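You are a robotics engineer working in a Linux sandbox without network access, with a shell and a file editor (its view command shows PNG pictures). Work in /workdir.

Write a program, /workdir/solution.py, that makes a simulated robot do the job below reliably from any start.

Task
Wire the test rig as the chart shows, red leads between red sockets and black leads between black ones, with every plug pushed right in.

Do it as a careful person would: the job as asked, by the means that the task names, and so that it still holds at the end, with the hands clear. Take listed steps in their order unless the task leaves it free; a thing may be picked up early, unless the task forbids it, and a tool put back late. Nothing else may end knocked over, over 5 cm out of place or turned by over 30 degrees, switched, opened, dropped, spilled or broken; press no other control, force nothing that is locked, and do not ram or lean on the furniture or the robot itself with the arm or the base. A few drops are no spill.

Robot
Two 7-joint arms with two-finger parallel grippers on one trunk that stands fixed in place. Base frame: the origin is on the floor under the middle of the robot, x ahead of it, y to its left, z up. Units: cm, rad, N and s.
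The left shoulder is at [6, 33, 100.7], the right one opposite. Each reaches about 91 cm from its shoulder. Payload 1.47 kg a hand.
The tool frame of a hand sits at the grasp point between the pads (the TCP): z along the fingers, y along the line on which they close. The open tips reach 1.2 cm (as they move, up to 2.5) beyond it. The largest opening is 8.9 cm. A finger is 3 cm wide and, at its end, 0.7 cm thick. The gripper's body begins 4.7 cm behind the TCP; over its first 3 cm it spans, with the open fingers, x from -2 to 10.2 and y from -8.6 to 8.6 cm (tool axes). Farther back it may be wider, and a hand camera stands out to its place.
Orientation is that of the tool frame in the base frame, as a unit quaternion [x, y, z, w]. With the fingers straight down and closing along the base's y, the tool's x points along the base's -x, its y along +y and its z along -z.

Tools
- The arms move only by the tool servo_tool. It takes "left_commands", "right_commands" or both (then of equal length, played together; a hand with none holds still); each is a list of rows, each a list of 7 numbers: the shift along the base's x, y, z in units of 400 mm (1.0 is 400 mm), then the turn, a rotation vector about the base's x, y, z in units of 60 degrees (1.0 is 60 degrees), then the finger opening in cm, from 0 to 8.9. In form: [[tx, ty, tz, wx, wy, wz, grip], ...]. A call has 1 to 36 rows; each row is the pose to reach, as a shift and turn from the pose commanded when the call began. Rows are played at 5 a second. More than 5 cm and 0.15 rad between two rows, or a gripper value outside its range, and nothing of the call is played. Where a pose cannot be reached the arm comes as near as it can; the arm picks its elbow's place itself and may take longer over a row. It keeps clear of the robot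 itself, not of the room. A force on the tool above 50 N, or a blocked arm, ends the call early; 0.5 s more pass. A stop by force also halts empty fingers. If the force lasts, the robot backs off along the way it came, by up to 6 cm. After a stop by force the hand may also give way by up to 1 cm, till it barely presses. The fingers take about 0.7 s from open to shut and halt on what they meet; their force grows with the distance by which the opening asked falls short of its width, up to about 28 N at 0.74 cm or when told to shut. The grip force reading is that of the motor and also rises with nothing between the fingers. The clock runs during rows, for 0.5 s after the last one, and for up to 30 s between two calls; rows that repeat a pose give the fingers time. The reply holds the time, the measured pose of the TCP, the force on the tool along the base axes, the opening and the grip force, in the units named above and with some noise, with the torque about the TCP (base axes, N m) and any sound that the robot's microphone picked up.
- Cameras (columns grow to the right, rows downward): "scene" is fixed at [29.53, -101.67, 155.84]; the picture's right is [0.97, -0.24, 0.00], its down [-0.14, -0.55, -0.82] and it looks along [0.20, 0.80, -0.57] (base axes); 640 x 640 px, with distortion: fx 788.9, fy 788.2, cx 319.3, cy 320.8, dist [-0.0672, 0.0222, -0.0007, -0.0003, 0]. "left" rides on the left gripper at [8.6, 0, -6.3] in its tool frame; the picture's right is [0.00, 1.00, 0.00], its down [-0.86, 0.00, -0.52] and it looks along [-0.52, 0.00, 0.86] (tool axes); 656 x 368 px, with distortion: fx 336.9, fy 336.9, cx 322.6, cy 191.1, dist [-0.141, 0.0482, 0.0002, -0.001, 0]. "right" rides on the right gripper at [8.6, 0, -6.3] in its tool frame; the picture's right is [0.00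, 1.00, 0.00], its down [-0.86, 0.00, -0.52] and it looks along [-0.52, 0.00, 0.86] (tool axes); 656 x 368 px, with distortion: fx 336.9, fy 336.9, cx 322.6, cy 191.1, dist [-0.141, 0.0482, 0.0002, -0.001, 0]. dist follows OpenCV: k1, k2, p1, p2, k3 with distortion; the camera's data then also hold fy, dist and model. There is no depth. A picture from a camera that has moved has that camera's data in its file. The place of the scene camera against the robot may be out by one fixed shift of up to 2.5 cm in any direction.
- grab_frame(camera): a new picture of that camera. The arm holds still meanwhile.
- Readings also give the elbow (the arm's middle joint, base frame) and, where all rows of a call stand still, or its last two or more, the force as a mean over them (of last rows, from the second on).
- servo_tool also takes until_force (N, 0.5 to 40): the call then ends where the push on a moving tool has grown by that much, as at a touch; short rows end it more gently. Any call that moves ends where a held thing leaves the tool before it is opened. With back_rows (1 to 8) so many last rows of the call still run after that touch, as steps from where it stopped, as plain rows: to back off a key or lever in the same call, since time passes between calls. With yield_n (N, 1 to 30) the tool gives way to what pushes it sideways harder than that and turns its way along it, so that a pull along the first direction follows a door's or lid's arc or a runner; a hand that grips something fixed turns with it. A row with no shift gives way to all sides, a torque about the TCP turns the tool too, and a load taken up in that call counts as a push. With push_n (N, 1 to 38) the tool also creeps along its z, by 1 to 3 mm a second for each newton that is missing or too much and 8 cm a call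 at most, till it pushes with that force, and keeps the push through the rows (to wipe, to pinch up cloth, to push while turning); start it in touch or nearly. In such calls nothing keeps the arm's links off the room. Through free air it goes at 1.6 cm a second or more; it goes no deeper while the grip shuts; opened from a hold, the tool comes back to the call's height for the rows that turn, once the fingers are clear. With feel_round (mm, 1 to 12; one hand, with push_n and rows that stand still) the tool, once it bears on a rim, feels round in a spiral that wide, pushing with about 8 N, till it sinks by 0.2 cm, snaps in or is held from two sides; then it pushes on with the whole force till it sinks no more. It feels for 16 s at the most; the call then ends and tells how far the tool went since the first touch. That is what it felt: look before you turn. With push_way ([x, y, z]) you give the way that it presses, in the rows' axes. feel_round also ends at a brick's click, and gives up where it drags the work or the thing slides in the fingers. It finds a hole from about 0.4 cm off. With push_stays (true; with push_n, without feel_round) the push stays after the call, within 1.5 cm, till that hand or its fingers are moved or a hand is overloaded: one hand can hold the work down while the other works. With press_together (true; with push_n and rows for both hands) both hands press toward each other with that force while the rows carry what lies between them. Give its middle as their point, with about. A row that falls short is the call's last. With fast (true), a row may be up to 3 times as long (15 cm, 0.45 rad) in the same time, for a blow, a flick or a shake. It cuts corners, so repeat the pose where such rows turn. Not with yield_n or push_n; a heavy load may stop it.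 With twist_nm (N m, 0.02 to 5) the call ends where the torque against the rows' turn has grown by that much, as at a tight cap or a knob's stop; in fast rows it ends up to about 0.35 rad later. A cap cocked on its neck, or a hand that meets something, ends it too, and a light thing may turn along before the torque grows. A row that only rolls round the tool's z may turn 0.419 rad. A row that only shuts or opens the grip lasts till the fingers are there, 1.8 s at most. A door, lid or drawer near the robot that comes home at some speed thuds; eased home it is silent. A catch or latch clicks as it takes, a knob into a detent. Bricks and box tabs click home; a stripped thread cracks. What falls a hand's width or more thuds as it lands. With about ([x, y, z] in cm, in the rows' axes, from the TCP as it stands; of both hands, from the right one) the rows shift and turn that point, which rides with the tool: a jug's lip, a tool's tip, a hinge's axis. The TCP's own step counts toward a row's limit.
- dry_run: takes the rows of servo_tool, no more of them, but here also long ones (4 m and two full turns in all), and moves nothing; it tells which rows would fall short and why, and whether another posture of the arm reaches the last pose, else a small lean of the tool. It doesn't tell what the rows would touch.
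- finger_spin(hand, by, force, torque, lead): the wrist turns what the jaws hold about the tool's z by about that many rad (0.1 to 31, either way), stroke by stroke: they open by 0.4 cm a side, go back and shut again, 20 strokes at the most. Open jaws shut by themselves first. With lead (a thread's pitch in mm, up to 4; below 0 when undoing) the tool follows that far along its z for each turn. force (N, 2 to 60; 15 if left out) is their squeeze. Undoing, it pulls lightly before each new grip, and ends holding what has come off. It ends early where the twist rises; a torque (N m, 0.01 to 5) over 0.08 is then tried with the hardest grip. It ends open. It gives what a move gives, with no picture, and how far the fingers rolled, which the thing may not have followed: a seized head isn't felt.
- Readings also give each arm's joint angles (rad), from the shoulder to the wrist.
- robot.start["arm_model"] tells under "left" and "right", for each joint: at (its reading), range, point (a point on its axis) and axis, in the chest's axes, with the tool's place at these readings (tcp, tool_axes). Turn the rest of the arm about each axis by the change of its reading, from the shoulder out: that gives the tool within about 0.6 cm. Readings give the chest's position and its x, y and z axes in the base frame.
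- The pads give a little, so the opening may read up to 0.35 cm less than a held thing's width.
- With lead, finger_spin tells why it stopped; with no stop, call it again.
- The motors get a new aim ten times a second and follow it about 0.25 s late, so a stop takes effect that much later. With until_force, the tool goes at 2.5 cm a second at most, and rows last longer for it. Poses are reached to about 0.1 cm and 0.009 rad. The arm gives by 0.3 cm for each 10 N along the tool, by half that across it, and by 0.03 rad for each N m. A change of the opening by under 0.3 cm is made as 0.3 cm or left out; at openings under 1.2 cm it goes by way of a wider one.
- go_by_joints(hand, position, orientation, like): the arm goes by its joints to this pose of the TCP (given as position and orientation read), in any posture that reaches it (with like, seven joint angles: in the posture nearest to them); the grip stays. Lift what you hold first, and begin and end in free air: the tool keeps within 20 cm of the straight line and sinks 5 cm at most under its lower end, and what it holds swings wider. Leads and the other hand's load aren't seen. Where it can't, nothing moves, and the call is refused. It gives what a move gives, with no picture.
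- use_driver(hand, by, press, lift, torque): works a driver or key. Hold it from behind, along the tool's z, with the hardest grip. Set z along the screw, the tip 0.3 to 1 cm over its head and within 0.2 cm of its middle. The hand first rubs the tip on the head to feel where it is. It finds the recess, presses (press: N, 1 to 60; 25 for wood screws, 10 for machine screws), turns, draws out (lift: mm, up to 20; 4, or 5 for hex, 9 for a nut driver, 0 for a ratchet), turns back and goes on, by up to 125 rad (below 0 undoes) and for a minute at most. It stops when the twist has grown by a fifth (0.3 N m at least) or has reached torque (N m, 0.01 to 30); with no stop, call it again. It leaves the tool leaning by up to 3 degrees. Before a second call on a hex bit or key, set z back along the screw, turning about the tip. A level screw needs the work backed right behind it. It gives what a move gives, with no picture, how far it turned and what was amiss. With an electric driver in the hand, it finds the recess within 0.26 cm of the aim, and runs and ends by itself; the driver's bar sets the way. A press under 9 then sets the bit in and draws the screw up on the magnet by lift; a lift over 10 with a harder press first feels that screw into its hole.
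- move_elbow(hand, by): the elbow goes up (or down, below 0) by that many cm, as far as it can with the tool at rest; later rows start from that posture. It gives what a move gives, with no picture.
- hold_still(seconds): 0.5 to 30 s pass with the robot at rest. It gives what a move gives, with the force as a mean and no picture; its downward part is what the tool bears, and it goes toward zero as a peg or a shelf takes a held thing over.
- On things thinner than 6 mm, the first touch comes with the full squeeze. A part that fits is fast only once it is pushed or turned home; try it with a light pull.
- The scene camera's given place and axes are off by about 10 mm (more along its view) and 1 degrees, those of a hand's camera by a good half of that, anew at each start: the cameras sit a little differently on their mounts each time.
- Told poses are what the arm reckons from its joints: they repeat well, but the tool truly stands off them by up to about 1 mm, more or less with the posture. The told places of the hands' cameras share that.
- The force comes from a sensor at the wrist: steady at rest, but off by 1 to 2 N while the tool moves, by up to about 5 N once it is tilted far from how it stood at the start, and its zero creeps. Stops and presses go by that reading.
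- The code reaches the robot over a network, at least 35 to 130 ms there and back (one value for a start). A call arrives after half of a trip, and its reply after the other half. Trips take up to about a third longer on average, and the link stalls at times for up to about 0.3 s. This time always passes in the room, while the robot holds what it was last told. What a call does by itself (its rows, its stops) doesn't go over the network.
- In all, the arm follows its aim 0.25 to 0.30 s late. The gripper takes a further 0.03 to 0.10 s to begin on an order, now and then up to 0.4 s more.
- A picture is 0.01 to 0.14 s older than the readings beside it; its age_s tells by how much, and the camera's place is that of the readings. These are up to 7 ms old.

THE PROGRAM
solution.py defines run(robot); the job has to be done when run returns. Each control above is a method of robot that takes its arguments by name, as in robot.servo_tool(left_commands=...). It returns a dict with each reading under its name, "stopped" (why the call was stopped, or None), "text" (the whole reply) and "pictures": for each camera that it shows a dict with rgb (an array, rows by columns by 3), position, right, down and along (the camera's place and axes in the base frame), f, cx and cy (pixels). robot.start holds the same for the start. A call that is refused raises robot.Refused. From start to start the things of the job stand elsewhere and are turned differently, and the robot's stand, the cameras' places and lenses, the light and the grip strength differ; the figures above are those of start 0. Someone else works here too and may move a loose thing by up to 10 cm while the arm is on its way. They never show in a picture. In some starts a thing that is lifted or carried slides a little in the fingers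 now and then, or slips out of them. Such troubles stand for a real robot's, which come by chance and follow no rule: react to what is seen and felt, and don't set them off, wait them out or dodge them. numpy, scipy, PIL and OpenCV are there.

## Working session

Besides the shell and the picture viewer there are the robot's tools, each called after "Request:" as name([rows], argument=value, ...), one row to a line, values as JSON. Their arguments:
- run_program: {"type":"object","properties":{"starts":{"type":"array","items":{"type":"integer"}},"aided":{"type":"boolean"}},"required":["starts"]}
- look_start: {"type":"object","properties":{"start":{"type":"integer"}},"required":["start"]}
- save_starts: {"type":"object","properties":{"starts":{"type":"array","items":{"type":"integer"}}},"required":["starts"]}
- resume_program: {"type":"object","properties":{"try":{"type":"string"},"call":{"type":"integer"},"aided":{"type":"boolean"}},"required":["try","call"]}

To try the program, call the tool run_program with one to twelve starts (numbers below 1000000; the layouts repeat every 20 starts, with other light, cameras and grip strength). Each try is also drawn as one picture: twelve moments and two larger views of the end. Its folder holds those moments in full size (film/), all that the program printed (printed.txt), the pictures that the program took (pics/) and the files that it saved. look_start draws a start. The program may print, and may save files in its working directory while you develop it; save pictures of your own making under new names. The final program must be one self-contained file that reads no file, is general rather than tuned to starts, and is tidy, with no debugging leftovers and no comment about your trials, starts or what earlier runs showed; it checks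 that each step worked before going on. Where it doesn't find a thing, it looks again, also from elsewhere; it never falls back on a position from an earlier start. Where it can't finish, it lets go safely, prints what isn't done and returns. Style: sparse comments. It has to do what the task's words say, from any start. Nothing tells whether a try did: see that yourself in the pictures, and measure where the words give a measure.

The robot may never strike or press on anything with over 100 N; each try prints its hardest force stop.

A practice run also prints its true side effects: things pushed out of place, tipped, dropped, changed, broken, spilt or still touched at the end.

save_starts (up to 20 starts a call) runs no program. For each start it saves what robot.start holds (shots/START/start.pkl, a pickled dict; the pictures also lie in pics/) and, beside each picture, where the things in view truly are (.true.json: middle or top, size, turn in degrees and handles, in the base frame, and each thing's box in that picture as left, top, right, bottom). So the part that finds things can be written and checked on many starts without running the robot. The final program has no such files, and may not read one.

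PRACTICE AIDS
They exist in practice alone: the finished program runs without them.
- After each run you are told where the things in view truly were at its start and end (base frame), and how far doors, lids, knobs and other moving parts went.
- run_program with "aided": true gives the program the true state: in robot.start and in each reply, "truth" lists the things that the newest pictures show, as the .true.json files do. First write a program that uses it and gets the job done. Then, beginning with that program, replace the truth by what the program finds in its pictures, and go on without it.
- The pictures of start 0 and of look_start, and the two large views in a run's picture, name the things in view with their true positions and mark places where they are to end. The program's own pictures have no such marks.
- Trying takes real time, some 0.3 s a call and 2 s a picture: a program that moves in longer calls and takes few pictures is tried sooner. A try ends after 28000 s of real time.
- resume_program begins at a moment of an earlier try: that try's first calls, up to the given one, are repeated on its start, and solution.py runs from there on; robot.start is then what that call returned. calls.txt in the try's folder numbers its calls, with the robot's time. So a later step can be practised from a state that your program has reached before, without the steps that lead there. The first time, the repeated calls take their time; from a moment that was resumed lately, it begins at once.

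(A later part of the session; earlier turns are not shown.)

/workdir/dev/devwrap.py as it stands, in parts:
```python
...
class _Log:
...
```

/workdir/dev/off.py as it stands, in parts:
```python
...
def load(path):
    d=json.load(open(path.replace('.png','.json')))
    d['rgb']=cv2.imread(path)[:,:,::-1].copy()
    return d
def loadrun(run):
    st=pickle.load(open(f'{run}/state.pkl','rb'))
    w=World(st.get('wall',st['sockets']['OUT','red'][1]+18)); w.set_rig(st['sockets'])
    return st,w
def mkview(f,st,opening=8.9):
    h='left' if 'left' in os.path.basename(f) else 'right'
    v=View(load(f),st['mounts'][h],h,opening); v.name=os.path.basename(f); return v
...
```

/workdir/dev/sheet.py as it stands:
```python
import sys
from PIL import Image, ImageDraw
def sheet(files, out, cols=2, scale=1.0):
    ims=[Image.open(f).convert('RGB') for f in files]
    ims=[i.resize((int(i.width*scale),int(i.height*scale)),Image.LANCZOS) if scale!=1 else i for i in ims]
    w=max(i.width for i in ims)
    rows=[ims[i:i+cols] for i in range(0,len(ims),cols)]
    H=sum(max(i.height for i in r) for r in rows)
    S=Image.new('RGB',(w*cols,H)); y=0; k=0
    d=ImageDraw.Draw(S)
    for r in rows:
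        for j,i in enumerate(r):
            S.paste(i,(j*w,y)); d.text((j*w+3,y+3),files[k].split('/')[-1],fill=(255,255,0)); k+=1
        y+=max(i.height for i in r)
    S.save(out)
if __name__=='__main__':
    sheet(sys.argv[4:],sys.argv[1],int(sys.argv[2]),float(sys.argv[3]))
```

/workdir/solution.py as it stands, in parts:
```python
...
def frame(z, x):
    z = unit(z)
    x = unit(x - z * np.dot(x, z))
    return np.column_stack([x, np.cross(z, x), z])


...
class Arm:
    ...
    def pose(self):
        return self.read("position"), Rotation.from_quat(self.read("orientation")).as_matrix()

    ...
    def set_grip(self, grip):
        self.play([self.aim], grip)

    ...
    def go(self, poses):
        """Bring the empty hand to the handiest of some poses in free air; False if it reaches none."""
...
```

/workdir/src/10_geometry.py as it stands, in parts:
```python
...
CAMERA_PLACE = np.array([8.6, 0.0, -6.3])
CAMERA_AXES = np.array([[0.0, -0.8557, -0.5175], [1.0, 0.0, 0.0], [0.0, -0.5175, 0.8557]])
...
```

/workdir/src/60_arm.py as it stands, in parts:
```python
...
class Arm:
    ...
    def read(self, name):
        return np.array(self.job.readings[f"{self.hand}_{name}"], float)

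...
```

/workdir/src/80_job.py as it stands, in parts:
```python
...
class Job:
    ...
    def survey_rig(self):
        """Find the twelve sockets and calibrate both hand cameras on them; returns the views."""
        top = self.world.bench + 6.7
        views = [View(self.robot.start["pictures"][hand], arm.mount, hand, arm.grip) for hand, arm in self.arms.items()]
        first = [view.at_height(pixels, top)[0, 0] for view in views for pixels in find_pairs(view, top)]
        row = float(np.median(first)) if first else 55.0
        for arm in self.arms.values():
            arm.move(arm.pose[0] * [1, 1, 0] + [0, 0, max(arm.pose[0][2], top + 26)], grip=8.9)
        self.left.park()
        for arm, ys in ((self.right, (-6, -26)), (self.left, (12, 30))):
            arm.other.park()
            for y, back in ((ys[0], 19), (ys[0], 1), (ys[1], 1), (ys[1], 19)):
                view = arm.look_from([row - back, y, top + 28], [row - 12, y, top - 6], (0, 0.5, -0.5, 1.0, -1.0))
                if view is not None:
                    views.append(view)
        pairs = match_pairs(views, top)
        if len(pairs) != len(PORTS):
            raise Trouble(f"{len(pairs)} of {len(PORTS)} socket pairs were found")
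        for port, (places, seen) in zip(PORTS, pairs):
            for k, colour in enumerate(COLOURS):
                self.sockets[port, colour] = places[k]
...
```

View /workdir/v/a.png

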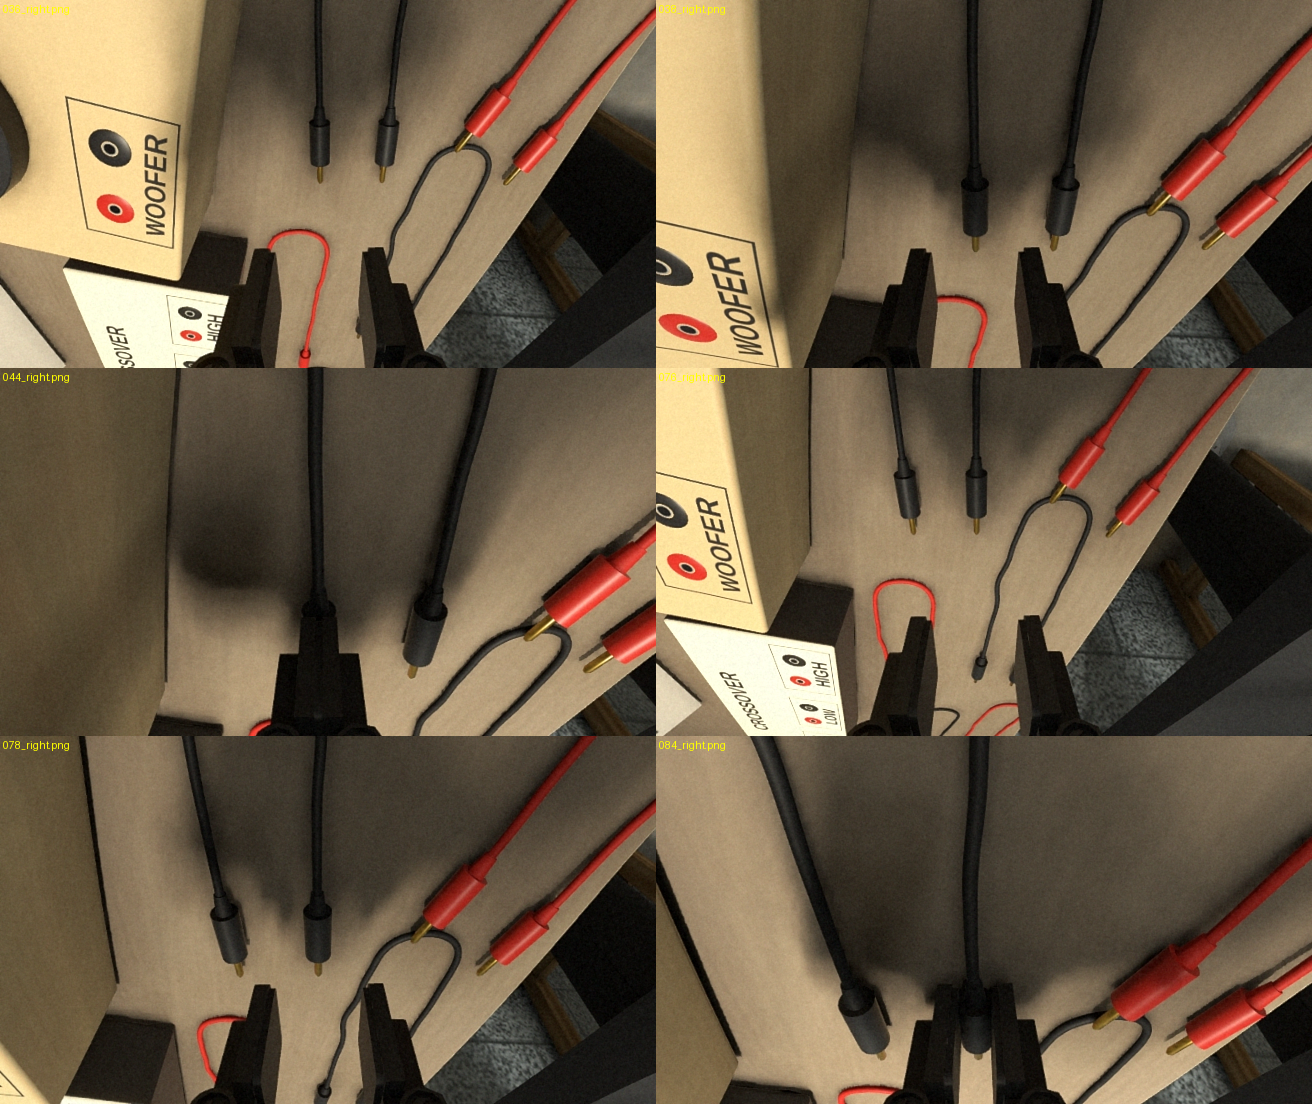

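View /workdir/v/b.png

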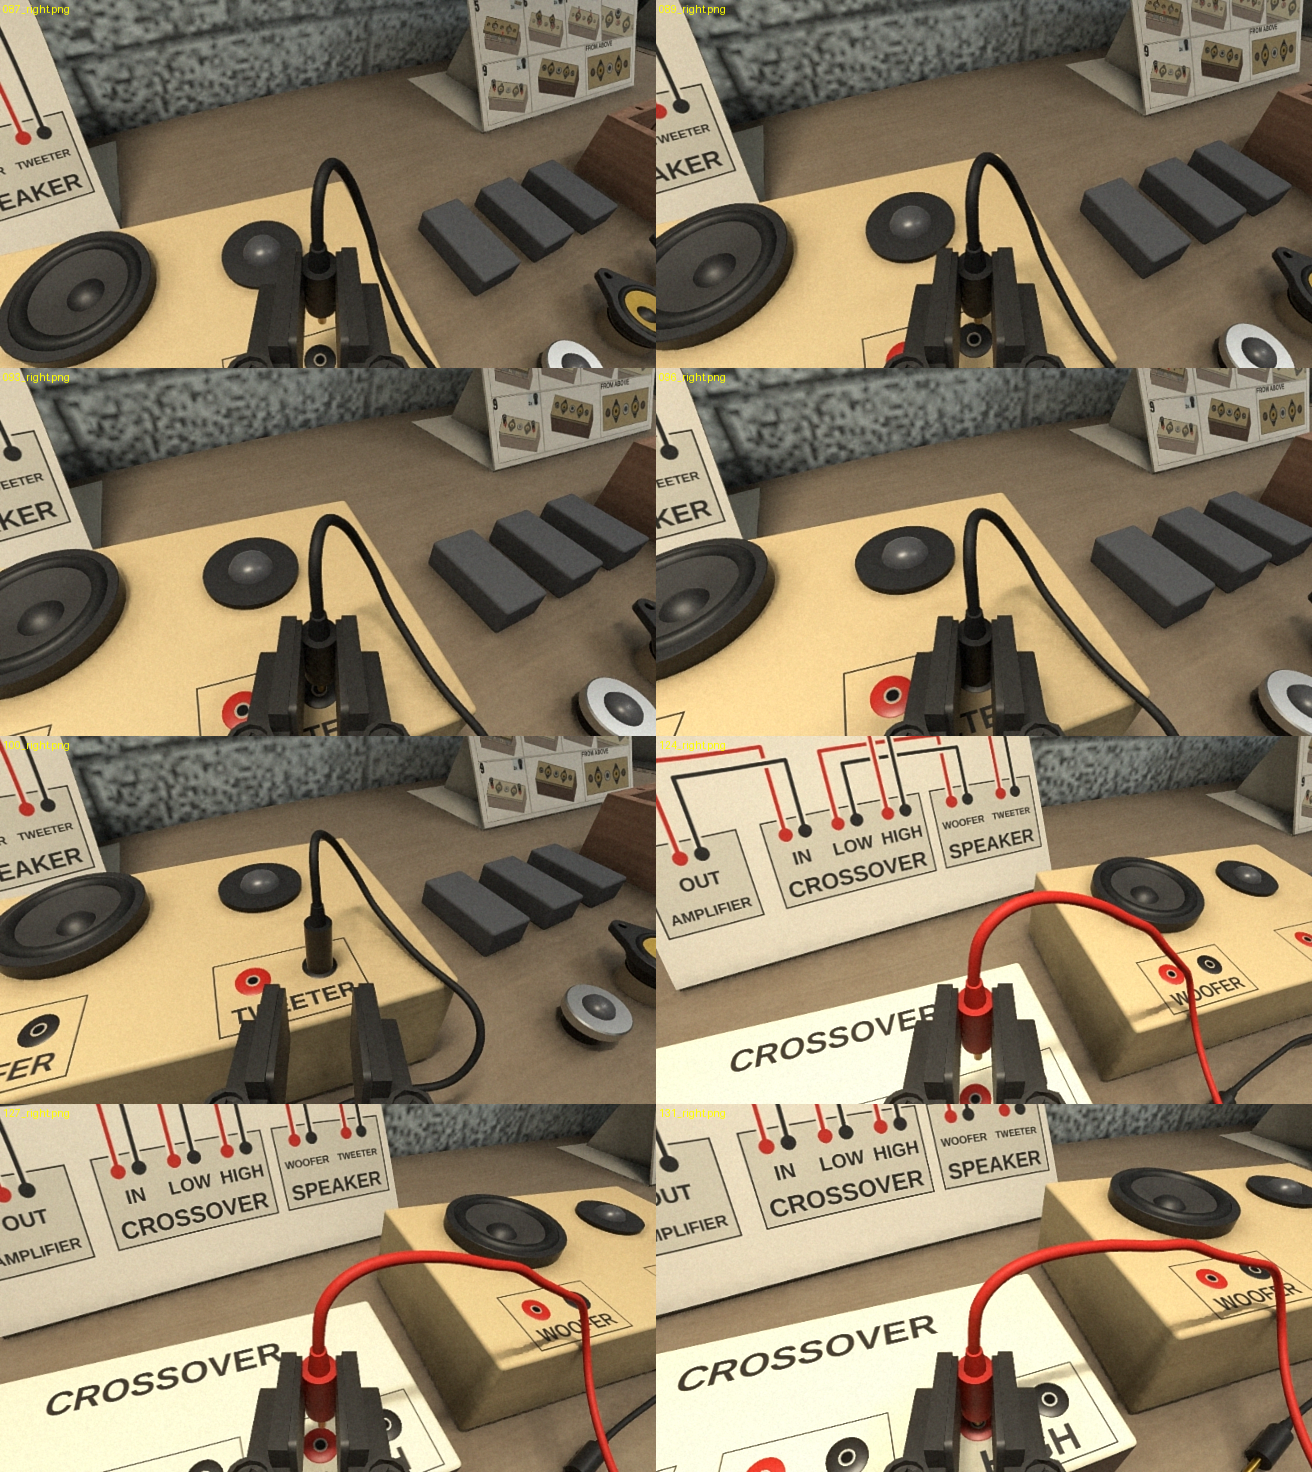

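```bash
cd /workdir; cat > /tmp/t.py <<'E'
exec(open('/workdir/dev/off.py').read())
st,w=loadrun('runs/005_start2')
v=mkview('runs/005_start2/pics/044_right.png',st,0)
R=v.told_R@CAMERA_AXES.T; p=v.told_p-R@CAMERA_PLACE
print(p,R)
m,ax,lo,hi=w.boxes[2]
print(m,ax[:,0])
edge=m+np.array([[lo[0],y,0] for y in np.arange(4,13.4,0.7)])@ax.T
print((edge-p+[0,0,0.15])@R)
for k,s in st['sockets'].items(): print(k,s)
t=json.load(open('runs/005_start2/pics/000_scene.json')); print(t.keys())
for f in glob.glob('shots/2/pics/*scene*.true.json'):
    for o in json.load(open(f)): print(o)
E
python3 /tmp/t.py; grep -n "" runs/005_start2/calls.txt | sed -n 36,44p | cut -c1-400
```

```text
[ 57.61 -17.51  78.04] [[ 0.18 -0.98 -0.01]
 [-0.98 -0.18  0.1 ]
 [-0.1  -0.   -0.99]]
[ 65.86 -24.14  81.82] [ 0.99 -0.13  0.  ]
[[ 2.75 -4.92 -4.21]
 [ 2.09 -5.14 -4.15]
 [ 1.42 -5.35 -4.08]
 [ 0.76 -5.57 -4.01]
 [ 0.1  -5.78 -3.94]
 [-0.56 -5.99 -3.87]
 [-1.23 -6.21 -3.8 ]
 [-1.89 -6.42 -3.73]
 [-2.55 -6.64 -3.66]
 [-3.22 -6.85 -3.6 ]
 [-3.88 -7.06 -3.53]
 [-4.54 -7.28 -3.46]
 [-5.2  -7.49 -3.39]
 [-5.87 -7.71 -3.32]]
('OUT', 'red') [67.75 30.65 80.34]
('OUT', 'black') [67.67 27.25 80.34]
('IN', 'red') [66.36 17.2  79.84]
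('IN', 'black') [66.13 13.81 79.84]
('LOW', 'red') [65.76  8.23 79.88]
('LOW', 'black') [65.54  4.82 79.88]
('HIGH', 'red') [65.17 -0.78 79.83]
('HIGH', 'black') [64.95 -4.17 79.84]
('WOOFER', 'red') [ 66.96 -15.77  81.84]
('WOOFER', 'black') [ 66.51 -19.13  81.84]
('TWEETER', 'red') [ 65.22 -29.15  81.8 ]
('TWEETER', 'black') [ 64.77 -32.53  81.8 ]
dict_keys(['position', 'right', 'down', 'along', 'f', 'cx', 'cy', 'fy', 'dist', 'model', 'age_s'])
time_s
things
36:36 55.9 s grab_frame
37:37 62.8 s servo_tool
38:38 62.9 s grab_frame
39:39 63.9 s servo_tool
40:40 63.9 s grab_frame
41:41 64.0 s grab_frame
42:42 65.0 s servo_tool
43:43 68.2 s servo_tool
44:44 68.2 s grab_frame
```

```bash
cd /workdir; P=runs/005_start2/pics; python3 dev/sheet.py v/a.png 2 1 $P/106_right.png $P/110_right.png $P/143_right.png $P/147_right.png $P/161_left.png $P/171_left.png $P/181_left.png $P/183_left.png
```

```text
(no output)
```

View /workdir/v/a.png

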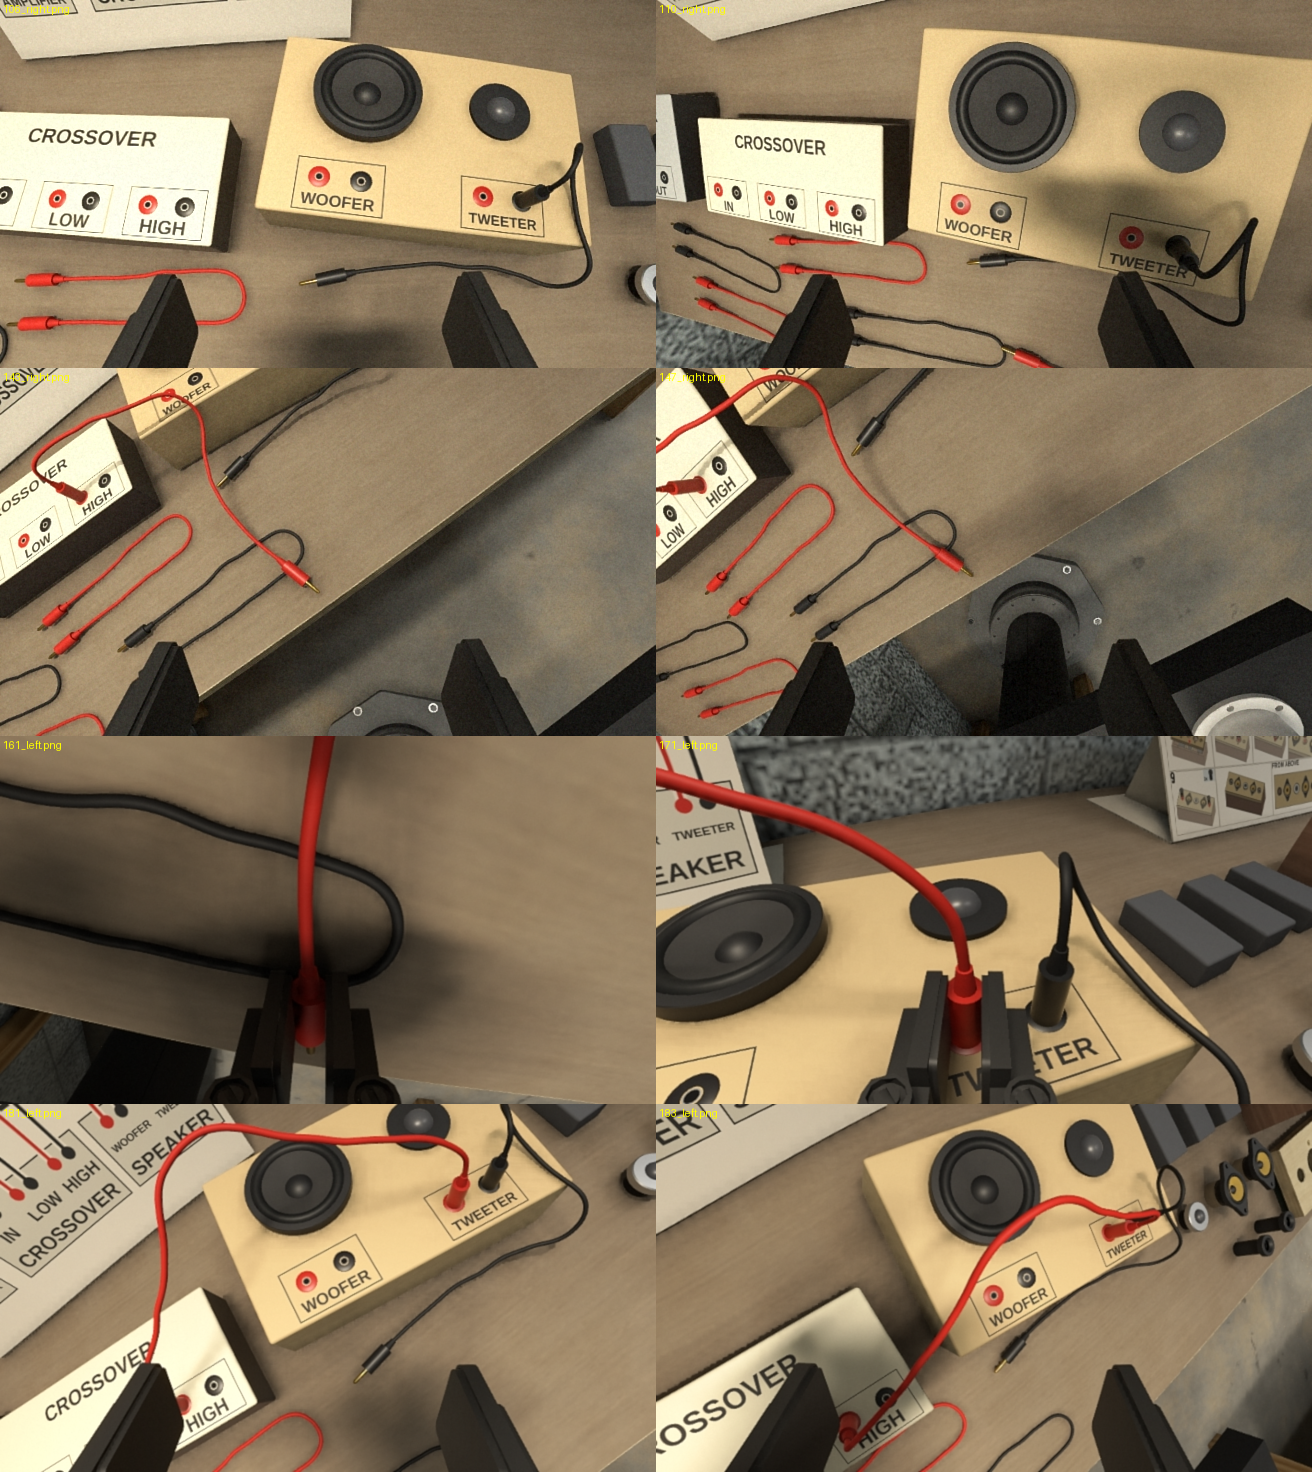

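```bash
cd /workdir; cat > /tmp/t.py <<'E'
import cv2,numpy as np
P='runs/005_start2/pics/'
fs=['084_right','087_right','089_right','093_right','096_right','122_right','124_right','127_right','131_right','133_right','161_left','163_left','165_left','169_left','171_left']
ims=[]
for f in fs:
    im=cv2.imread(P+f+'.png')[225:368,280:360]
    im=(255*(im/255.)**0.6).astype(np.uint8)
    im=cv2.resize(im,None,fx=3,fy=3,interpolation=cv2.INTER_CUBIC)
    cv2.putText(im,f,(3,12),0,0.45,(0,255,255)); ims.append(im)
cv2.imwrite('v/a.png',np.vstack([np.hstack(ims[i:i+5]) for i in (0,5,10)]))
E
python3 /tmp/t.py
```

```text
(no output)
```

View /workdir/v/a.png

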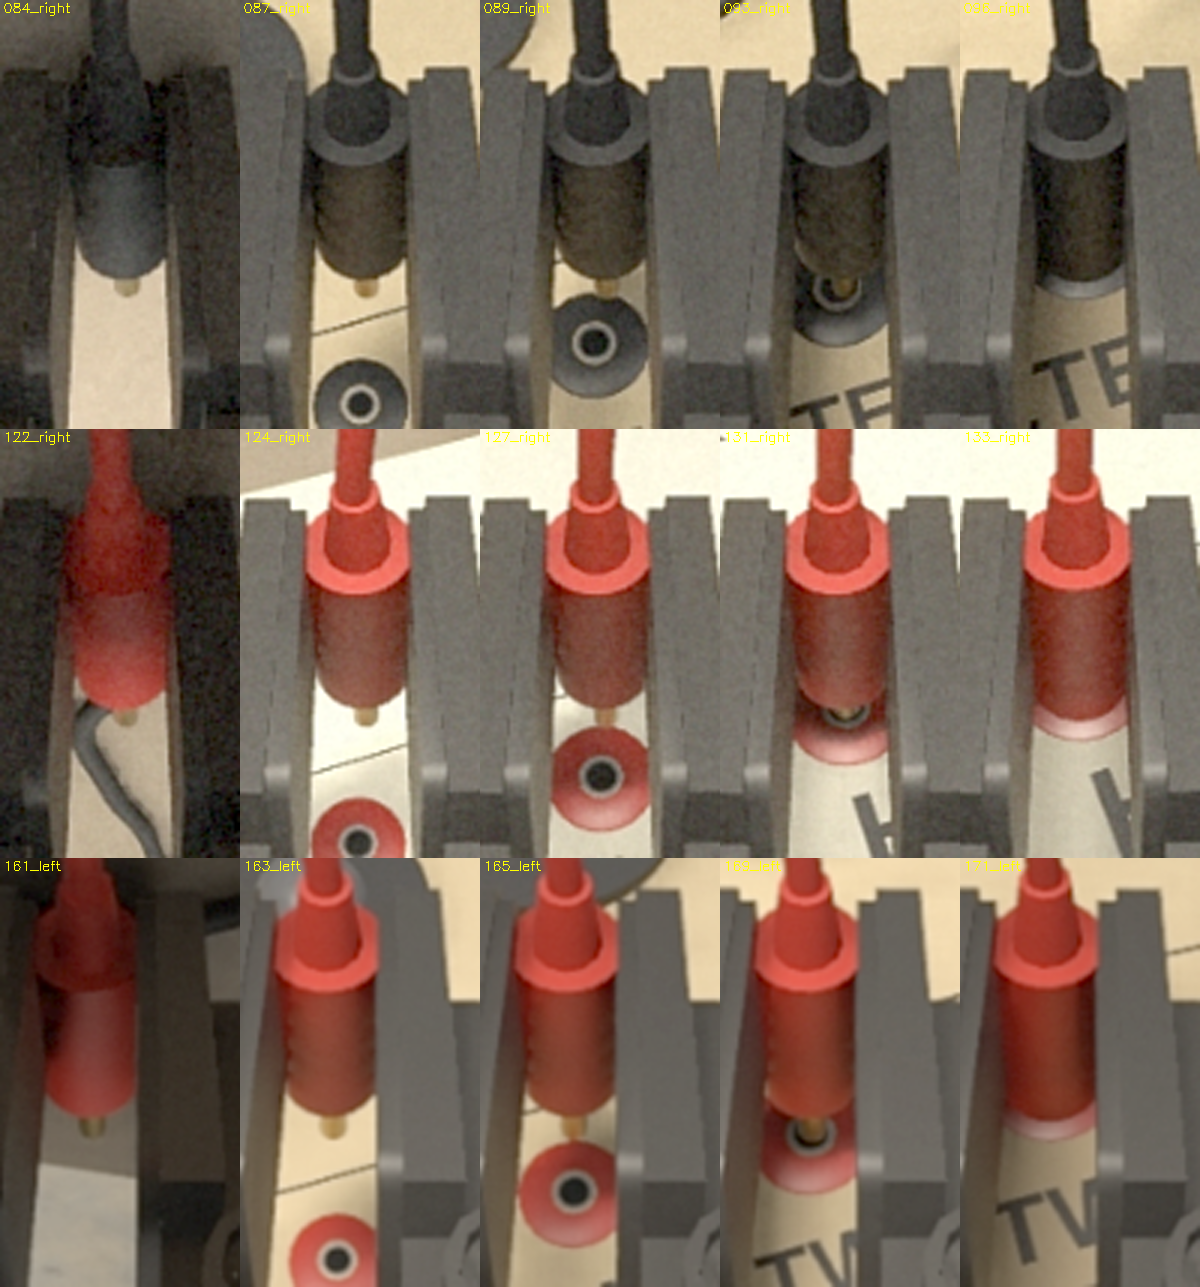

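```bash
cd /workdir; python3 - <<'E'
import re
s=open('src/80_job.py').read()
s=s.replace("[0, 0, max(arm.pose[0][2], top + 26)], grip=8.9)","[0, 0, max(arm.pose[0][2], top + 26)], grip=2.4)")
s=s.replace("((ys[0], 19), (ys[0], 1), (ys[1], 1), (ys[1], 19))","((ys[0], 21), (ys[0], 4), (ys[1], 4), (ys[1], 21))")
s=s.replace("[row - back, y, top + 28], [row - 12, y, top - 6]","[row - back, y, top + 30], [row - 15, y, top - 6]")
open('src/80_job.py','w').write(s)
E
cat > dev/e4.py <<'E'
def run(robot):
    import sys
    sys.stdout = open('log.txt', 'w', buffering=1)
    job = Job(_Log(robot)); w = job.world
    views = job.survey_rig()
    _pickle.dump(dict(sockets=job.sockets, wall=w.wall, mounts={h: a.mount for h, a in job.arms.items()}), open('state.pkl', 'wb'))
    print([k for k in job.readings])
    if abs(robot.start['left_position'][0] - 47.65) < 0.05:
        pic = robot.start['pictures']['scene']
        a = np.array(pic['along']); p = np.array(pic['position']) + 62 * a
        for R in (frame(np.array(pic['down']), a), frame(np.array(pic['down']), np.array(pic['right']))):
            print(job.right.go([(p, R)]))
            for o in (3.0, 1.3):
                job.right.set_grip(o); job.robot.grab_frame(camera='scene'); print(job.right.pose)
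E
cat src/*.py dev/devwrap.py dev/e4.py > solution.py
```

```text
(no output)
```

Request:
run_program(starts=[0,1,2,3,4,5,6,7,8,9], aided=true)

```text
start 0: the program ran to its end; ended at 37 s after 32 calls; force stops 0; side effects: none; picture: runs/006_start0/film.png
truly, at the start (base frame, cm): red test lead middle [47.8, 17.0, 74.3]; red banana plug middle [46.3, 27.7, 74.6], turned -156.0 degrees; red banana plug middle [50.0, 29.6, 74.6], turned 24.0 degrees; black test lead middle [63.4, 18.3, 74.3]; black banana plug middle [56.2, 28.8, 74.6], turned -157.0 degrees; black banana plug middle [60.0, 30.4, 74.6], turned 30.0 degrees; red test lead middle [55.7, 2.3, 74.4]; red banana plug middle [61.0, 14.7, 74.6], turned -32.0 degrees; red banana plug middle [65.8, 9.2, 74.9], turned -29.0 degrees; black test lead middle [54.8, -0.9, 74.5]; black banana plug middle [39.8, -3.1, 74.6], turned -81.0 degrees; black banana plug middle [49.9, 12.4, 74.6], turned 38.0 degrees; red test lead middle [46.6, -31.9, 74.3]; red banana plug middle [45.2, -19.3, 74.6], turned 139.0 degrees; red banana plug middle [49.4, -19.6, 74.6], turned 175.0 degrees; black test lead middle [56.2, -31.5, 74.3]
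truly, at the end (base frame, cm): red test lead middle [47.8, 17.0, 74.3]; red banana plug middle [46.3, 27.7, 74.6], turned -156.0 degrees; red banana plug middle [50.0, 29.6, 74.6], turned 24.0 degrees; black test lead middle [63.4, 18.3, 74.3]; black banana plug middle [56.2, 28.8, 74.6], turned -157.0 degrees; black banana plug middle [60.0, 30.4, 74.6], turned 30.0 degrees; red test lead middle [55.7, 2.3, 74.4]; red banana plug middle [61.0, 14.7, 74.6], turned -32.0 degrees; red banana plug middle [65.8, 9.2, 74.9], turned -29.0 degrees; black test lead middle [54.8, -0.9, 74.5]; black banana plug middle [39.8, -3.1, 74.6], turned -81.0 degrees; black banana plug middle [49.9, 12.4, 74.6], turned 38.0 degrees; red test lead middle [46.6, -31.9, 74.3]; red banana plug middle [45.2, -19.3, 74.6], turned 139.0 degrees; red banana plug middle [49.4, -19.6, 74.6], turned 175.0 degrees; black test lead middle [56.2, -31.5, 74.3]

start 1: the program ran to its end; ended at 29 s after 21 calls; force stops 0; side effects: none; picture: runs/006_start1/film.png
truly, at the start (base frame, cm): red test lead middle [38.6, 41.1, 74.3]; red banana plug middle [34.1, 52.9, 74.6], turned -174.0 degrees; red banana plug middle [38.3, 53.7, 74.6], turned -170.0 degrees; black test lead middle [42.6, 27.1, 74.3]; black banana plug middle [43.0, 39.8, 74.7], turned -85.0 degrees; black banana plug middle [47.4, 38.8, 74.6], turned 167.0 degrees; red test lead middle [45.7, -0.6, 74.3]; red banana plug middle [45.4, 10.9, 74.6], turned 174.0 degrees; red banana plug middle [49.6, 10.5, 74.6], turned 173.0 degrees; black test lead middle [30.2, 4.4, 73.8]; black banana plug middle [35.2, 16.1, 74.6], turned -34.0 degrees; black banana plug middle [38.6, 13.7, 74.6], turned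 -34.0 degrees; red test lead middle [36.6, -24.4, 74.3]; red banana plug middle [34.6, -11.9, 74.6], turned 142.0 degrees; red banana plug middle [38.8, -12.0, 74.6], turned 178.0 degrees; black test lead middle [46.5, -20.9, 74.3]
truly, at the end (base frame, cm): red test lead middle [38.6, 41.1, 74.3]; red banana plug middle [34.1, 52.9, 74.6], turned -174.0 degrees; red banana plug middle [38.3, 53.7, 74.6], turned -170.0 degrees; black test lead middle [42.6, 27.1, 74.3]; black banana plug middle [43.0, 39.8, 74.7], turned -85.0 degrees; black banana plug middle [47.4, 38.8, 74.6], turned 167.0 degrees; red test lead middle [45.7, -0.6, 74.3]; red banana plug middle [45.4, 10.9, 74.6], turned 174.0 degrees; red banana plug middle [49.6, 10.5, 74.6], turned 173.0 degrees; black test lead middle [30.2, 4.4, 73.8]; black banana plug middle [35.2, 16.1, 74.6], turned -34.0 degrees; black banana plug middle [38.6, 13.7, 74.6], turned -34.0 degrees; red test lead middle [36.6, -24.4, 74.3]; red banana plug middle [34.6, -11.9, 74.6], turned 142.0 degrees; red banana plug middle [38.8, -12.0, 74.6], turned 178.0 degrees; black test lead middle [46.5, -20.9, 74.3]

start 2: the program ran to its end; ended at 25 s after 22 calls; force stops 0; side effects: none; picture: runs/006_start2/film.png
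truly, at the start (base frame, cm): red test lead middle [44.7, 21.1, 74.3]; red banana plug middle [44.9, 33.7, 74.6], turned 133.0 degrees; red banana plug middle [49.0, 32.9, 74.6], turned 168.0 degrees; black test lead middle [53.4, 24.3, 74.3]; black banana plug middle [54.0, 37.0, 74.6], turned 166.0 degrees; black banana plug middle [58.1, 36.1, 74.6], turned 167.0 degrees; red test lead middle [57.2, 0.3, 74.3]; red banana plug middle [54.4, 12.6, 74.6], turned 145.0 degrees; red banana plug middle [58.6, 12.9, 74.6], turned -178.0 degrees; black test lead middle [47.5, -8.9, 74.3]; black banana plug middle [45.3, 3.6, 74.6], turned 35.0 degrees; black banana plug middle [49.5, 3.5, 74.6], turned -179.0 degrees; red test lead middle [42.2, -31.3, 74.3]; red banana plug middle [43.3, -18.4, 74.6], turned -14.0 degrees; red banana plug middle [47.9, -20.3, 74.6], turned -16.0 degrees; black test lead middle [57.6, -29.0, 74.3]
truly, at the end (base frame, cm): red test lead middle [44.7, 21.1, 74.3]; red banana plug middle [44.9, 33.7, 74.6], turned 133.0 degrees; red banana plug middle [49.0, 32.9, 74.6], turned 168.0 degrees; black test lead middle [53.4, 24.3, 74.3]; black banana plug middle [54.0, 37.0, 74.6], turned 166.0 degrees; black banana plug middle [58.1, 36.1, 74.6], turned 167.0 degrees; red test lead middle [57.2, 0.3, 74.3]; red banana plug middle [54.4, 12.6, 74.6], turned 145.0 degrees; red banana plug middle [58.6, 12.9, 74.6], turned -178.0 degrees; black test lead middle [47.5, -8.9, 74.3]; black banana plug middle [45.3, 3.6, 74.6], turned 35.0 degrees; black banana plug middle [49.5, 3.5, 74.6], turned -179.0 degrees; red test lead middle [42.2, -31.3, 74.3]; red banana plug middle [43.3, -18.4, 74.6], turned -14.0 degrees; red banana plug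 middle [47.9, -20.3, 74.6], turned -16.0 degrees; black test lead middle [57.6, -29.0, 74.3]

start 3: the program ran to its end; ended at 30 s after 22 calls; force stops 0; side effects: none; picture: runs/006_start3/film.png
truly, at the start (base frame, cm): red test lead middle [45.4, 32.0, 74.4]; red banana plug middle [40.1, 43.7, 74.6], turned 16.0 degrees; red banana plug middle [44.6, 44.4, 74.7], turned -1.0 degrees; black test lead middle [48.0, 36.1, 74.3]; black banana plug middle [49.0, 48.7, 74.6], turned 166.0 degrees; black banana plug middle [53.0, 47.6, 74.6], turned 167.0 degrees; red test lead middle [48.2, 5.8, 74.3]; red banana plug middle [48.1, 18.4, 74.6], turned 130.0 degrees; red banana plug middle [52.2, 17.8, 74.6], turned 169.0 degrees; black test lead middle [36.5, 1.5, 74.1]; black banana plug middle [41.6, 13.1, 74.6], turned -34.0 degrees; black banana plug middle [45.1, 10.8, 74.6], turned -34.0 degrees; red test lead middle [42.6, -32.0, 74.3]; red banana plug middle [39.6, -19.8, 74.6], turned 133.0 degrees; red banana plug middle [43.7, -19.5, 74.6], turned -177.0 degrees; black test lead middle [47.5, -22.7, 74.3]
truly, at the end (base frame, cm): red test lead middle [45.4, 32.0, 74.4]; red banana plug middle [40.1, 43.7, 74.6], turned 16.0 degrees; red banana plug middle [44.6, 44.4, 74.7], turned -1.0 degrees; black test lead middle [48.0, 36.1, 74.3]; black banana plug middle [49.0, 48.7, 74.6], turned 166.0 degrees; black banana plug middle [53.0, 47.6, 74.6], turned 167.0 degrees; red test lead middle [48.2, 5.8, 74.3]; red banana plug middle [48.1, 18.4, 74.6], turned 130.0 degrees; red banana plug middle [52.2, 17.8, 74.6], turned 169.0 degrees; black test lead middle [36.5, 1.5, 74.1]; black banana plug middle [41.6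, 13.1, 74.6], turned -34.0 degrees; black banana plug middle [45.1, 10.8, 74.6], turned -34.0 degrees; red test lead middle [42.6, -32.0, 74.3]; red banana plug middle [39.6, -19.8, 74.6], turned 133.0 degrees; red banana plug middle [43.7, -19.5, 74.6], turned -177.0 degrees; black test lead middle [47.5, -22.7, 74.3]

start 4: the program ran to its end; ended at 28 s after 22 calls; force stops 0; side effects: none; picture: runs/006_start4/film.png
truly, at the start (base frame, cm): red test lead middle [43.7, 20.5, 74.3]; red banana plug middle [42.5, 33.1, 74.6], turned 139.0 degrees; red banana plug middle [46.7, 32.8, 74.6], turned 175.0 degrees; black test lead middle [53.5, 29.5, 74.3]; black banana plug middle [47.8, 40.8, 74.6], turned -165.0 degrees; black banana plug middle [51.9, 42.1, 74.6], turned -164.0 degrees; red test lead middle [59.4, -11.6, 74.3]; red banana plug middle [56.9, -1.9, 74.6], turned -143.0 degrees; red banana plug middle [60.2, 0.7, 74.6], turned -144.0 degrees; black test lead middle [54.0, -5.2, 74.3]; black banana plug middle [51.1, 6.7, 74.6], turned -168.0 degrees; black banana plug middle [55.2, 7.6, 74.6], turned -168.0 degrees; red test lead middle [44.9, -27.5, 74.3]; red banana plug middle [42.7, -15.0, 74.6], turned 144.0 degrees; red banana plug middle [46.9, -15.0, 74.6], turned 179.0 degrees; black test lead middle [57.9, -33.2, 74.3]
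truly, at the end (base frame, cm): red test lead middle [43.7, 20.5, 74.3]; red banana plug middle [42.5, 33.1, 74.6], turned 139.0 degrees; red banana plug middle [46.7, 32.8, 74.6], turned 175.0 degrees; black test lead middle [53.5, 29.5, 74.3]; black banana plug middle [47.8, 40.8, 74.6], turned -165.0 degrees; black banana plug middle [51.9, 42.1, 74.6], turned -164.0 degrees; red test lead middle [59.4, -11.6, 74.3]; red banana plug middle [56.9, -1.9, 74.6], turned -143.0 degrees; red banana plug middle [60.2, 0.7, 74.6], turned -144.0 degrees; black test lead middle [54.0, -5.2, 74.3]; black banana plug middle [51.1, 6.7, 74.6], turned -168.0 degrees; black banana plug middle [55.2, 7.6, 74.6], turned -168.0 degrees; red test lead middle [44.9, -27.5, 74.3]; red banana plug middle [42.7, -15.0, 74.6], turned 144.0 degrees; red banana plug middle [46.9, -15.0, 74.6], turned 179.0 degrees; black test lead middle [57.9, -33.2, 74.3]

start 5: the program ran to its end; ended at 39 s after 27 calls; force stops 0; side effects: none; picture: runs/006_start5/film.png
truly, at the start (base frame, cm): red test lead middle [38.9, 21.0, 74.3]; red banana plug middle [31.4, 31.2, 74.6], turned 170.0 degrees; red banana plug middle [35.1, 33.1, 74.6], turned -154.0 degrees; black test lead middle [42.2, 35.0, 74.3]; black banana plug middle [37.2, 46.6, 74.6], turned -168.0 degrees; black banana plug middle [41.3, 47.6, 74.6], turned -167.0 degrees; red test lead middle [32.7, -4.7, 74.3]; red banana plug middle [37.9, 6.8, 74.6], turned 109.0 degrees; red banana plug middle [41.4, 4.4, 74.6], turned 145.0 degrees; black test lead middle [27.7, 5.9, 74.3]; black banana plug middle [28.2, 18.5, 74.6], turned -11.0 degrees; black banana plug middle [32.3, 17.7, 74.6],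 turned 167.0 degrees; red test lead middle [33.5, -31.0, 74.3]; red banana plug middle [28.9, -19.1, 74.6], turned 14.0 degrees; red banana plug middle [32.3, -18.7, 74.6], turned 12.0 degrees; black test lead middle [37.8, -28.9, 74.4]
truly, at the end (base frame, cm): red test lead middle [38.9, 21.0, 74.3]; red banana plug middle [31.4, 31.2, 74.6], turned 170.0 degrees; red banana plug middle [35.1, 33.1, 74.6], turned -154.0 degrees; black test lead middle [42.2, 35.0, 74.3]; black banana plug middle [37.2, 46.6, 74.6], turned -168.0 degrees; black banana plug middle [41.3, 47.6, 74.6], turned -167.0 degrees; red test lead middle [32.7, -4.7, 74.3]; red banana plug middle [37.9, 6.8, 74.6], turned 109.0 degrees; red banana plug middle [41.4, 4.4, 74.6], turned 145.0 degrees; black test lead middle [27.7, 5.9, 74.3]; black banana plug middle [28.2, 18.5, 74.6], turned -11.0 degrees; black banana plug middle [32.3, 17.7, 74.6], turned 167.0 degrees; red test lead middle [33.5, -31.0, 74.3]; red banana plug middle [28.9, -19.1, 74.6], turned 14.0 degrees; red banana plug middle [32.3, -18.7, 74.6], turned 12.0 degrees; black test lead middle [37.8, -28.9, 74.4]

start 6: the program ran to its end; ended at 27 s after 22 calls; force stops 0; side effects: none; picture: runs/006_start6/film.png
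truly, at the start (base frame, cm): red test lead middle [46.8, 16.7, 74.3]; red banana plug middle [44.9, 28.7, 74.6], turned -174.0 degrees; red banana plug middle [49.1, 29.3, 74.6], turned -173.0 degrees; black test lead middle [52.2, 26.9, 74.3]; black banana plug middle [51.4, 39.6, 74.6], turned 170.0 degrees; black banana plug middle [55.5, 38.9, 74.6], turned 170.0 degrees; red test lead middle [54.9, -11.0, 74.3]; red banana plug middle [54.5, 0.1, 74.6], turned 178.0 degrees; red banana plug middle [58.7, 0.0, 74.6], turned 177.0 degrees; black test lead middle [48.1, 1.4, 74.3]; black banana plug middle [51.0, 13.7, 74.6], turned 157.0 degrees; black banana plug middle [54.9, 12.0, 74.6], turned 156.0 degrees; red test lead middle [47.6, -32.8, 74.3]; red banana plug middle [44.6, -20.5, 74.6], turned 178.0 degrees; red banana plug middle [48.7, -20.2, 74.6], turned -177.0 degrees; black test lead middle [57.9, -30.0, 74.3]
truly, at the end (base frame, cm): red test lead middle [46.8, 16.7, 74.3]; red banana plug middle [44.9, 28.7, 74.6], turned -174.0 degrees; red banana plug middle [49.1, 29.3, 74.6], turned -173.0 degrees; black test lead middle [52.2, 26.9, 74.3]; black banana plug middle [51.4, 39.6, 74.6], turned 170.0 degrees; black banana plug middle [55.5, 38.9, 74.6], turned 170.0 degrees; red test lead middle [54.9, -11.0, 74.3]; red banana plug middle [54.5, 0.1, 74.6], turned 178.0 degrees; red banana plug middle [58.7, 0.0, 74.6], turned 177.0 degrees; black test lead middle [48.1, 1.4, 74.3]; black banana plug middle [51.0, 13.7, 74.6], turned 157.0 degrees; black banana plug middle [54.9, 12.0, 74.6], turned 156.0 degrees; red test lead middle [47.6, -32.8, 74.3]; red banana plug middle [44.6, -20.5, 74.6], turned 178.0 degrees; red banana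 plug middle [48.7, -20.2, 74.6], turned -177.0 degrees; black test lead middle [57.9, -30.0, 74.3]

start 7: the program ran to its end; ended at 36 s after 23 calls; force stops 0; side effects: none; picture: runs/006_start7/film.png
truly, at the start (base frame, cm): red test lead middle [31.5, 26.2, 74.3]; red banana plug middle [25.5, 37.3, 74.6], turned 152.0 degrees; red banana plug middle [29.4, 38.7, 74.6], turned -162.0 degrees; black test lead middle [37.9, 25.2, 74.3]; black banana plug middle [34.0, 37.0, 74.6], turned 52.0 degrees; black banana plug middle [38.0, 38.0, 74.6], turned -168.0 degrees; red test lead middle [35.6, -0.3, 74.3]; red banana plug middle [34.2, 12.2, 74.6], turned 122.0 degrees; red banana plug middle [38.4, 12.0, 74.6], turned 175.0 degrees; black test lead middle [22.6, -9.8, 74.3]; black banana plug middle [24.8, 2.7, 74.6], turned -20.0 degrees; black banana plug middle [28.7, 1.3, 74.6], turned -19.0 degrees; red test lead middle [29.8, -31.7, 74.3]; red banana plug middle [25.9, -19.9, 74.6], turned 79.0 degrees; red banana plug middle [30.0, -18.9, 74.6], turned 151.0 degrees; black test lead middle [36.4, -32.6, 74.3]
truly, at the end (base frame, cm): red test lead middle [31.5, 26.2, 74.3]; red banana plug middle [25.5, 37.3, 74.6], turned 152.0 degrees; red banana plug middle [29.4, 38.7, 74.6], turned -162.0 degrees; black test lead middle [37.9, 25.2, 74.3]; black banana plug middle [34.0, 37.0, 74.6], turned 52.0 degrees; black banana plug middle [38.0, 38.0, 74.6], turned -168.0 degrees; red test lead middle [35.6, -0.3, 74.3]; red banana plug middle [34.2, 12.2, 74.6], turned 122.0 degrees; red banana plug middle [38.4, 12.0, 74.6], turned 175.0 degrees; black test lead middle [22.6, -9.8, 74.3]; black banana plug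 middle [24.8, 2.7, 74.6], turned -20.0 degrees; black banana plug middle [28.7, 1.3, 74.6], turned -19.0 degrees; red test lead middle [29.8, -31.7, 74.3]; red banana plug middle [25.9, -19.9, 74.6], turned 79.0 degrees; red banana plug middle [30.0, -18.9, 74.6], turned 151.0 degrees; black test lead middle [36.4, -32.6, 74.3]

start 8: the program ran to its end; ended at 30 s after 21 calls; force stops 0; side effects: none; picture: runs/006_start8/film.png
truly, at the start (base frame, cm): red test lead middle [31.9, 39.7, 74.4]; red banana plug middle [28.0, 51.6, 74.6], turned -177.0 degrees; red banana plug middle [32.1, 52.5, 74.6], turned -170.0 degrees; black test lead middle [33.8, 34.3, 74.3]; black banana plug middle [37.5, 46.4, 74.7], turned -124.0 degrees; black banana plug middle [41.2, 44.6, 74.6], turned 154.0 degrees; red test lead middle [43.3, -4.8, 74.3]; red banana plug middle [38.8, 7.0, 74.6], turned 13.0 degrees; red banana plug middle [42.9, 7.8, 74.6], turned -170.0 degrees; black test lead middle [30.3, 2.1, 74.3]; black banana plug middle [29.8, 14.8, 74.6], turned 171.0 degrees; black banana plug middle [34.0, 14.3, 74.6], turned 172.0 degrees; red test lead middle [32.9, -28.4, 74.3]; red banana plug middle [31.4, -15.8, 74.6], turned 140.0 degrees; red banana plug middle [35.6, -16.1, 74.6], turned 176.0 degrees; black test lead middle [41.7, -20.1, 74.3]
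truly, at the end (base frame, cm): red test lead middle [31.9, 39.7, 74.4]; red banana plug middle [28.0, 51.6, 74.6], turned -177.0 degrees; red banana plug middle [32.1, 52.5, 74.6], turned -170.0 degrees; black test lead middle [33.8, 34.3, 74.3]; black banana plug middle [37.5, 46.4, 74.7], turned -124.0 degrees; black banana plug middle [41.2, 44.6, 74.6], turned 154.0 degrees; red test lead middle [43.3, -4.8, 74.3]; red banana plug middle [38.8, 7.0, 74.6], turned 13.0 degrees; red banana plug middle [42.9, 7.8, 74.6], turned -170.0 degrees; black test lead middle [30.3, 2.1, 74.3]; black banana plug middle [29.8, 14.8, 74.6], turned 171.0 degrees; black banana plug middle [34.0, 14.3, 74.6], turned 172.0 degrees; red test lead middle [32.9, -28.4, 74.3]; red banana plug middle [31.4, -15.8, 74.6], turned 140.0 degrees; red banana plug middle [35.6, -16.1, 74.6], turned 176.0 degrees; black test lead middle [41.7, -20.1, 74.3]

start 9: the program ran to its end; ended at 35 s after 23 calls; force stops 0; side effects: none; picture: runs/006_start9/film.png
truly, at the start (base frame, cm): red test lead middle [30.3, 17.0, 74.6]; red banana plug middle [29.5, 29.1, 74.6], turned -164.0 degrees; black test lead middle [36.0, 16.5, 74.4]; black banana plug middle [37.1, 28.9, 74.6], turned 171.0 degrees; black banana plug middle [40.2, 28.5, 74.6], turned 167.0 degrees; red test lead middle [34.6, -10.5, 74.3]; red banana plug middle [32.7, 2.0, 74.6], turned 69.0 degrees; red banana plug middle [36.9, 1.9, 74.6], turned 177.0 degrees; black test lead middle [22.9, -4.5, 74.3]; black banana plug middle [25.0, 8.0, 74.6], turned -19.0 degrees; black banana plug middle [29.0, 6.6, 74.6], turned 162.0 degrees; red test lead middle [22.1, -33.6, 74.2]; red banana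 plug middle [24.6, -21.2, 74.6], turned -22.0 degrees; red banana plug middle [28.5, -22.8, 74.6], turned -22.0 degrees; black test lead middle [35.2, -27.5, 74.3]; black banana plug middle [34.3, -14.9, 74.7], turned -54.0 degrees
truly, at the end (base frame, cm): red test lead middle [30.3, 17.0, 74.6]; red banana plug middle [25.6, 29.2, 74.6], turned -163.0 degrees; red banana plug middle [29.5, 29.1, 74.6], turned -164.0 degrees; black test lead middle [36.0, 16.5, 74.4]; black banana plug middle [37.1, 28.9, 74.6], turned 171.0 degrees; black banana plug middle [40.2, 28.5, 74.6], turned 167.0 degrees; red test lead middle [34.6, -10.5, 74.3]; red banana plug middle [32.7, 2.0, 74.6], turned 69.0 degrees; red banana plug middle [36.9, 1.9, 74.6], turned 177.0 degrees; black test lead middle [22.9, -4.5, 74.3]; black banana plug middle [25.0, 8.0, 74.6], turned -19.0 degrees; black banana plug middle [29.0, 6.6, 74.6], turned 162.0 degrees; red test lead middle [22.1, -33.6, 74.2]; red banana plug middle [24.6, -21.2, 74.6], turned -22.0 degrees; red banana plug middle [28.5, -22.8, 74.6], turned -22.0 degrees; black test lead middle [35.2, -27.5, 74.3]
```

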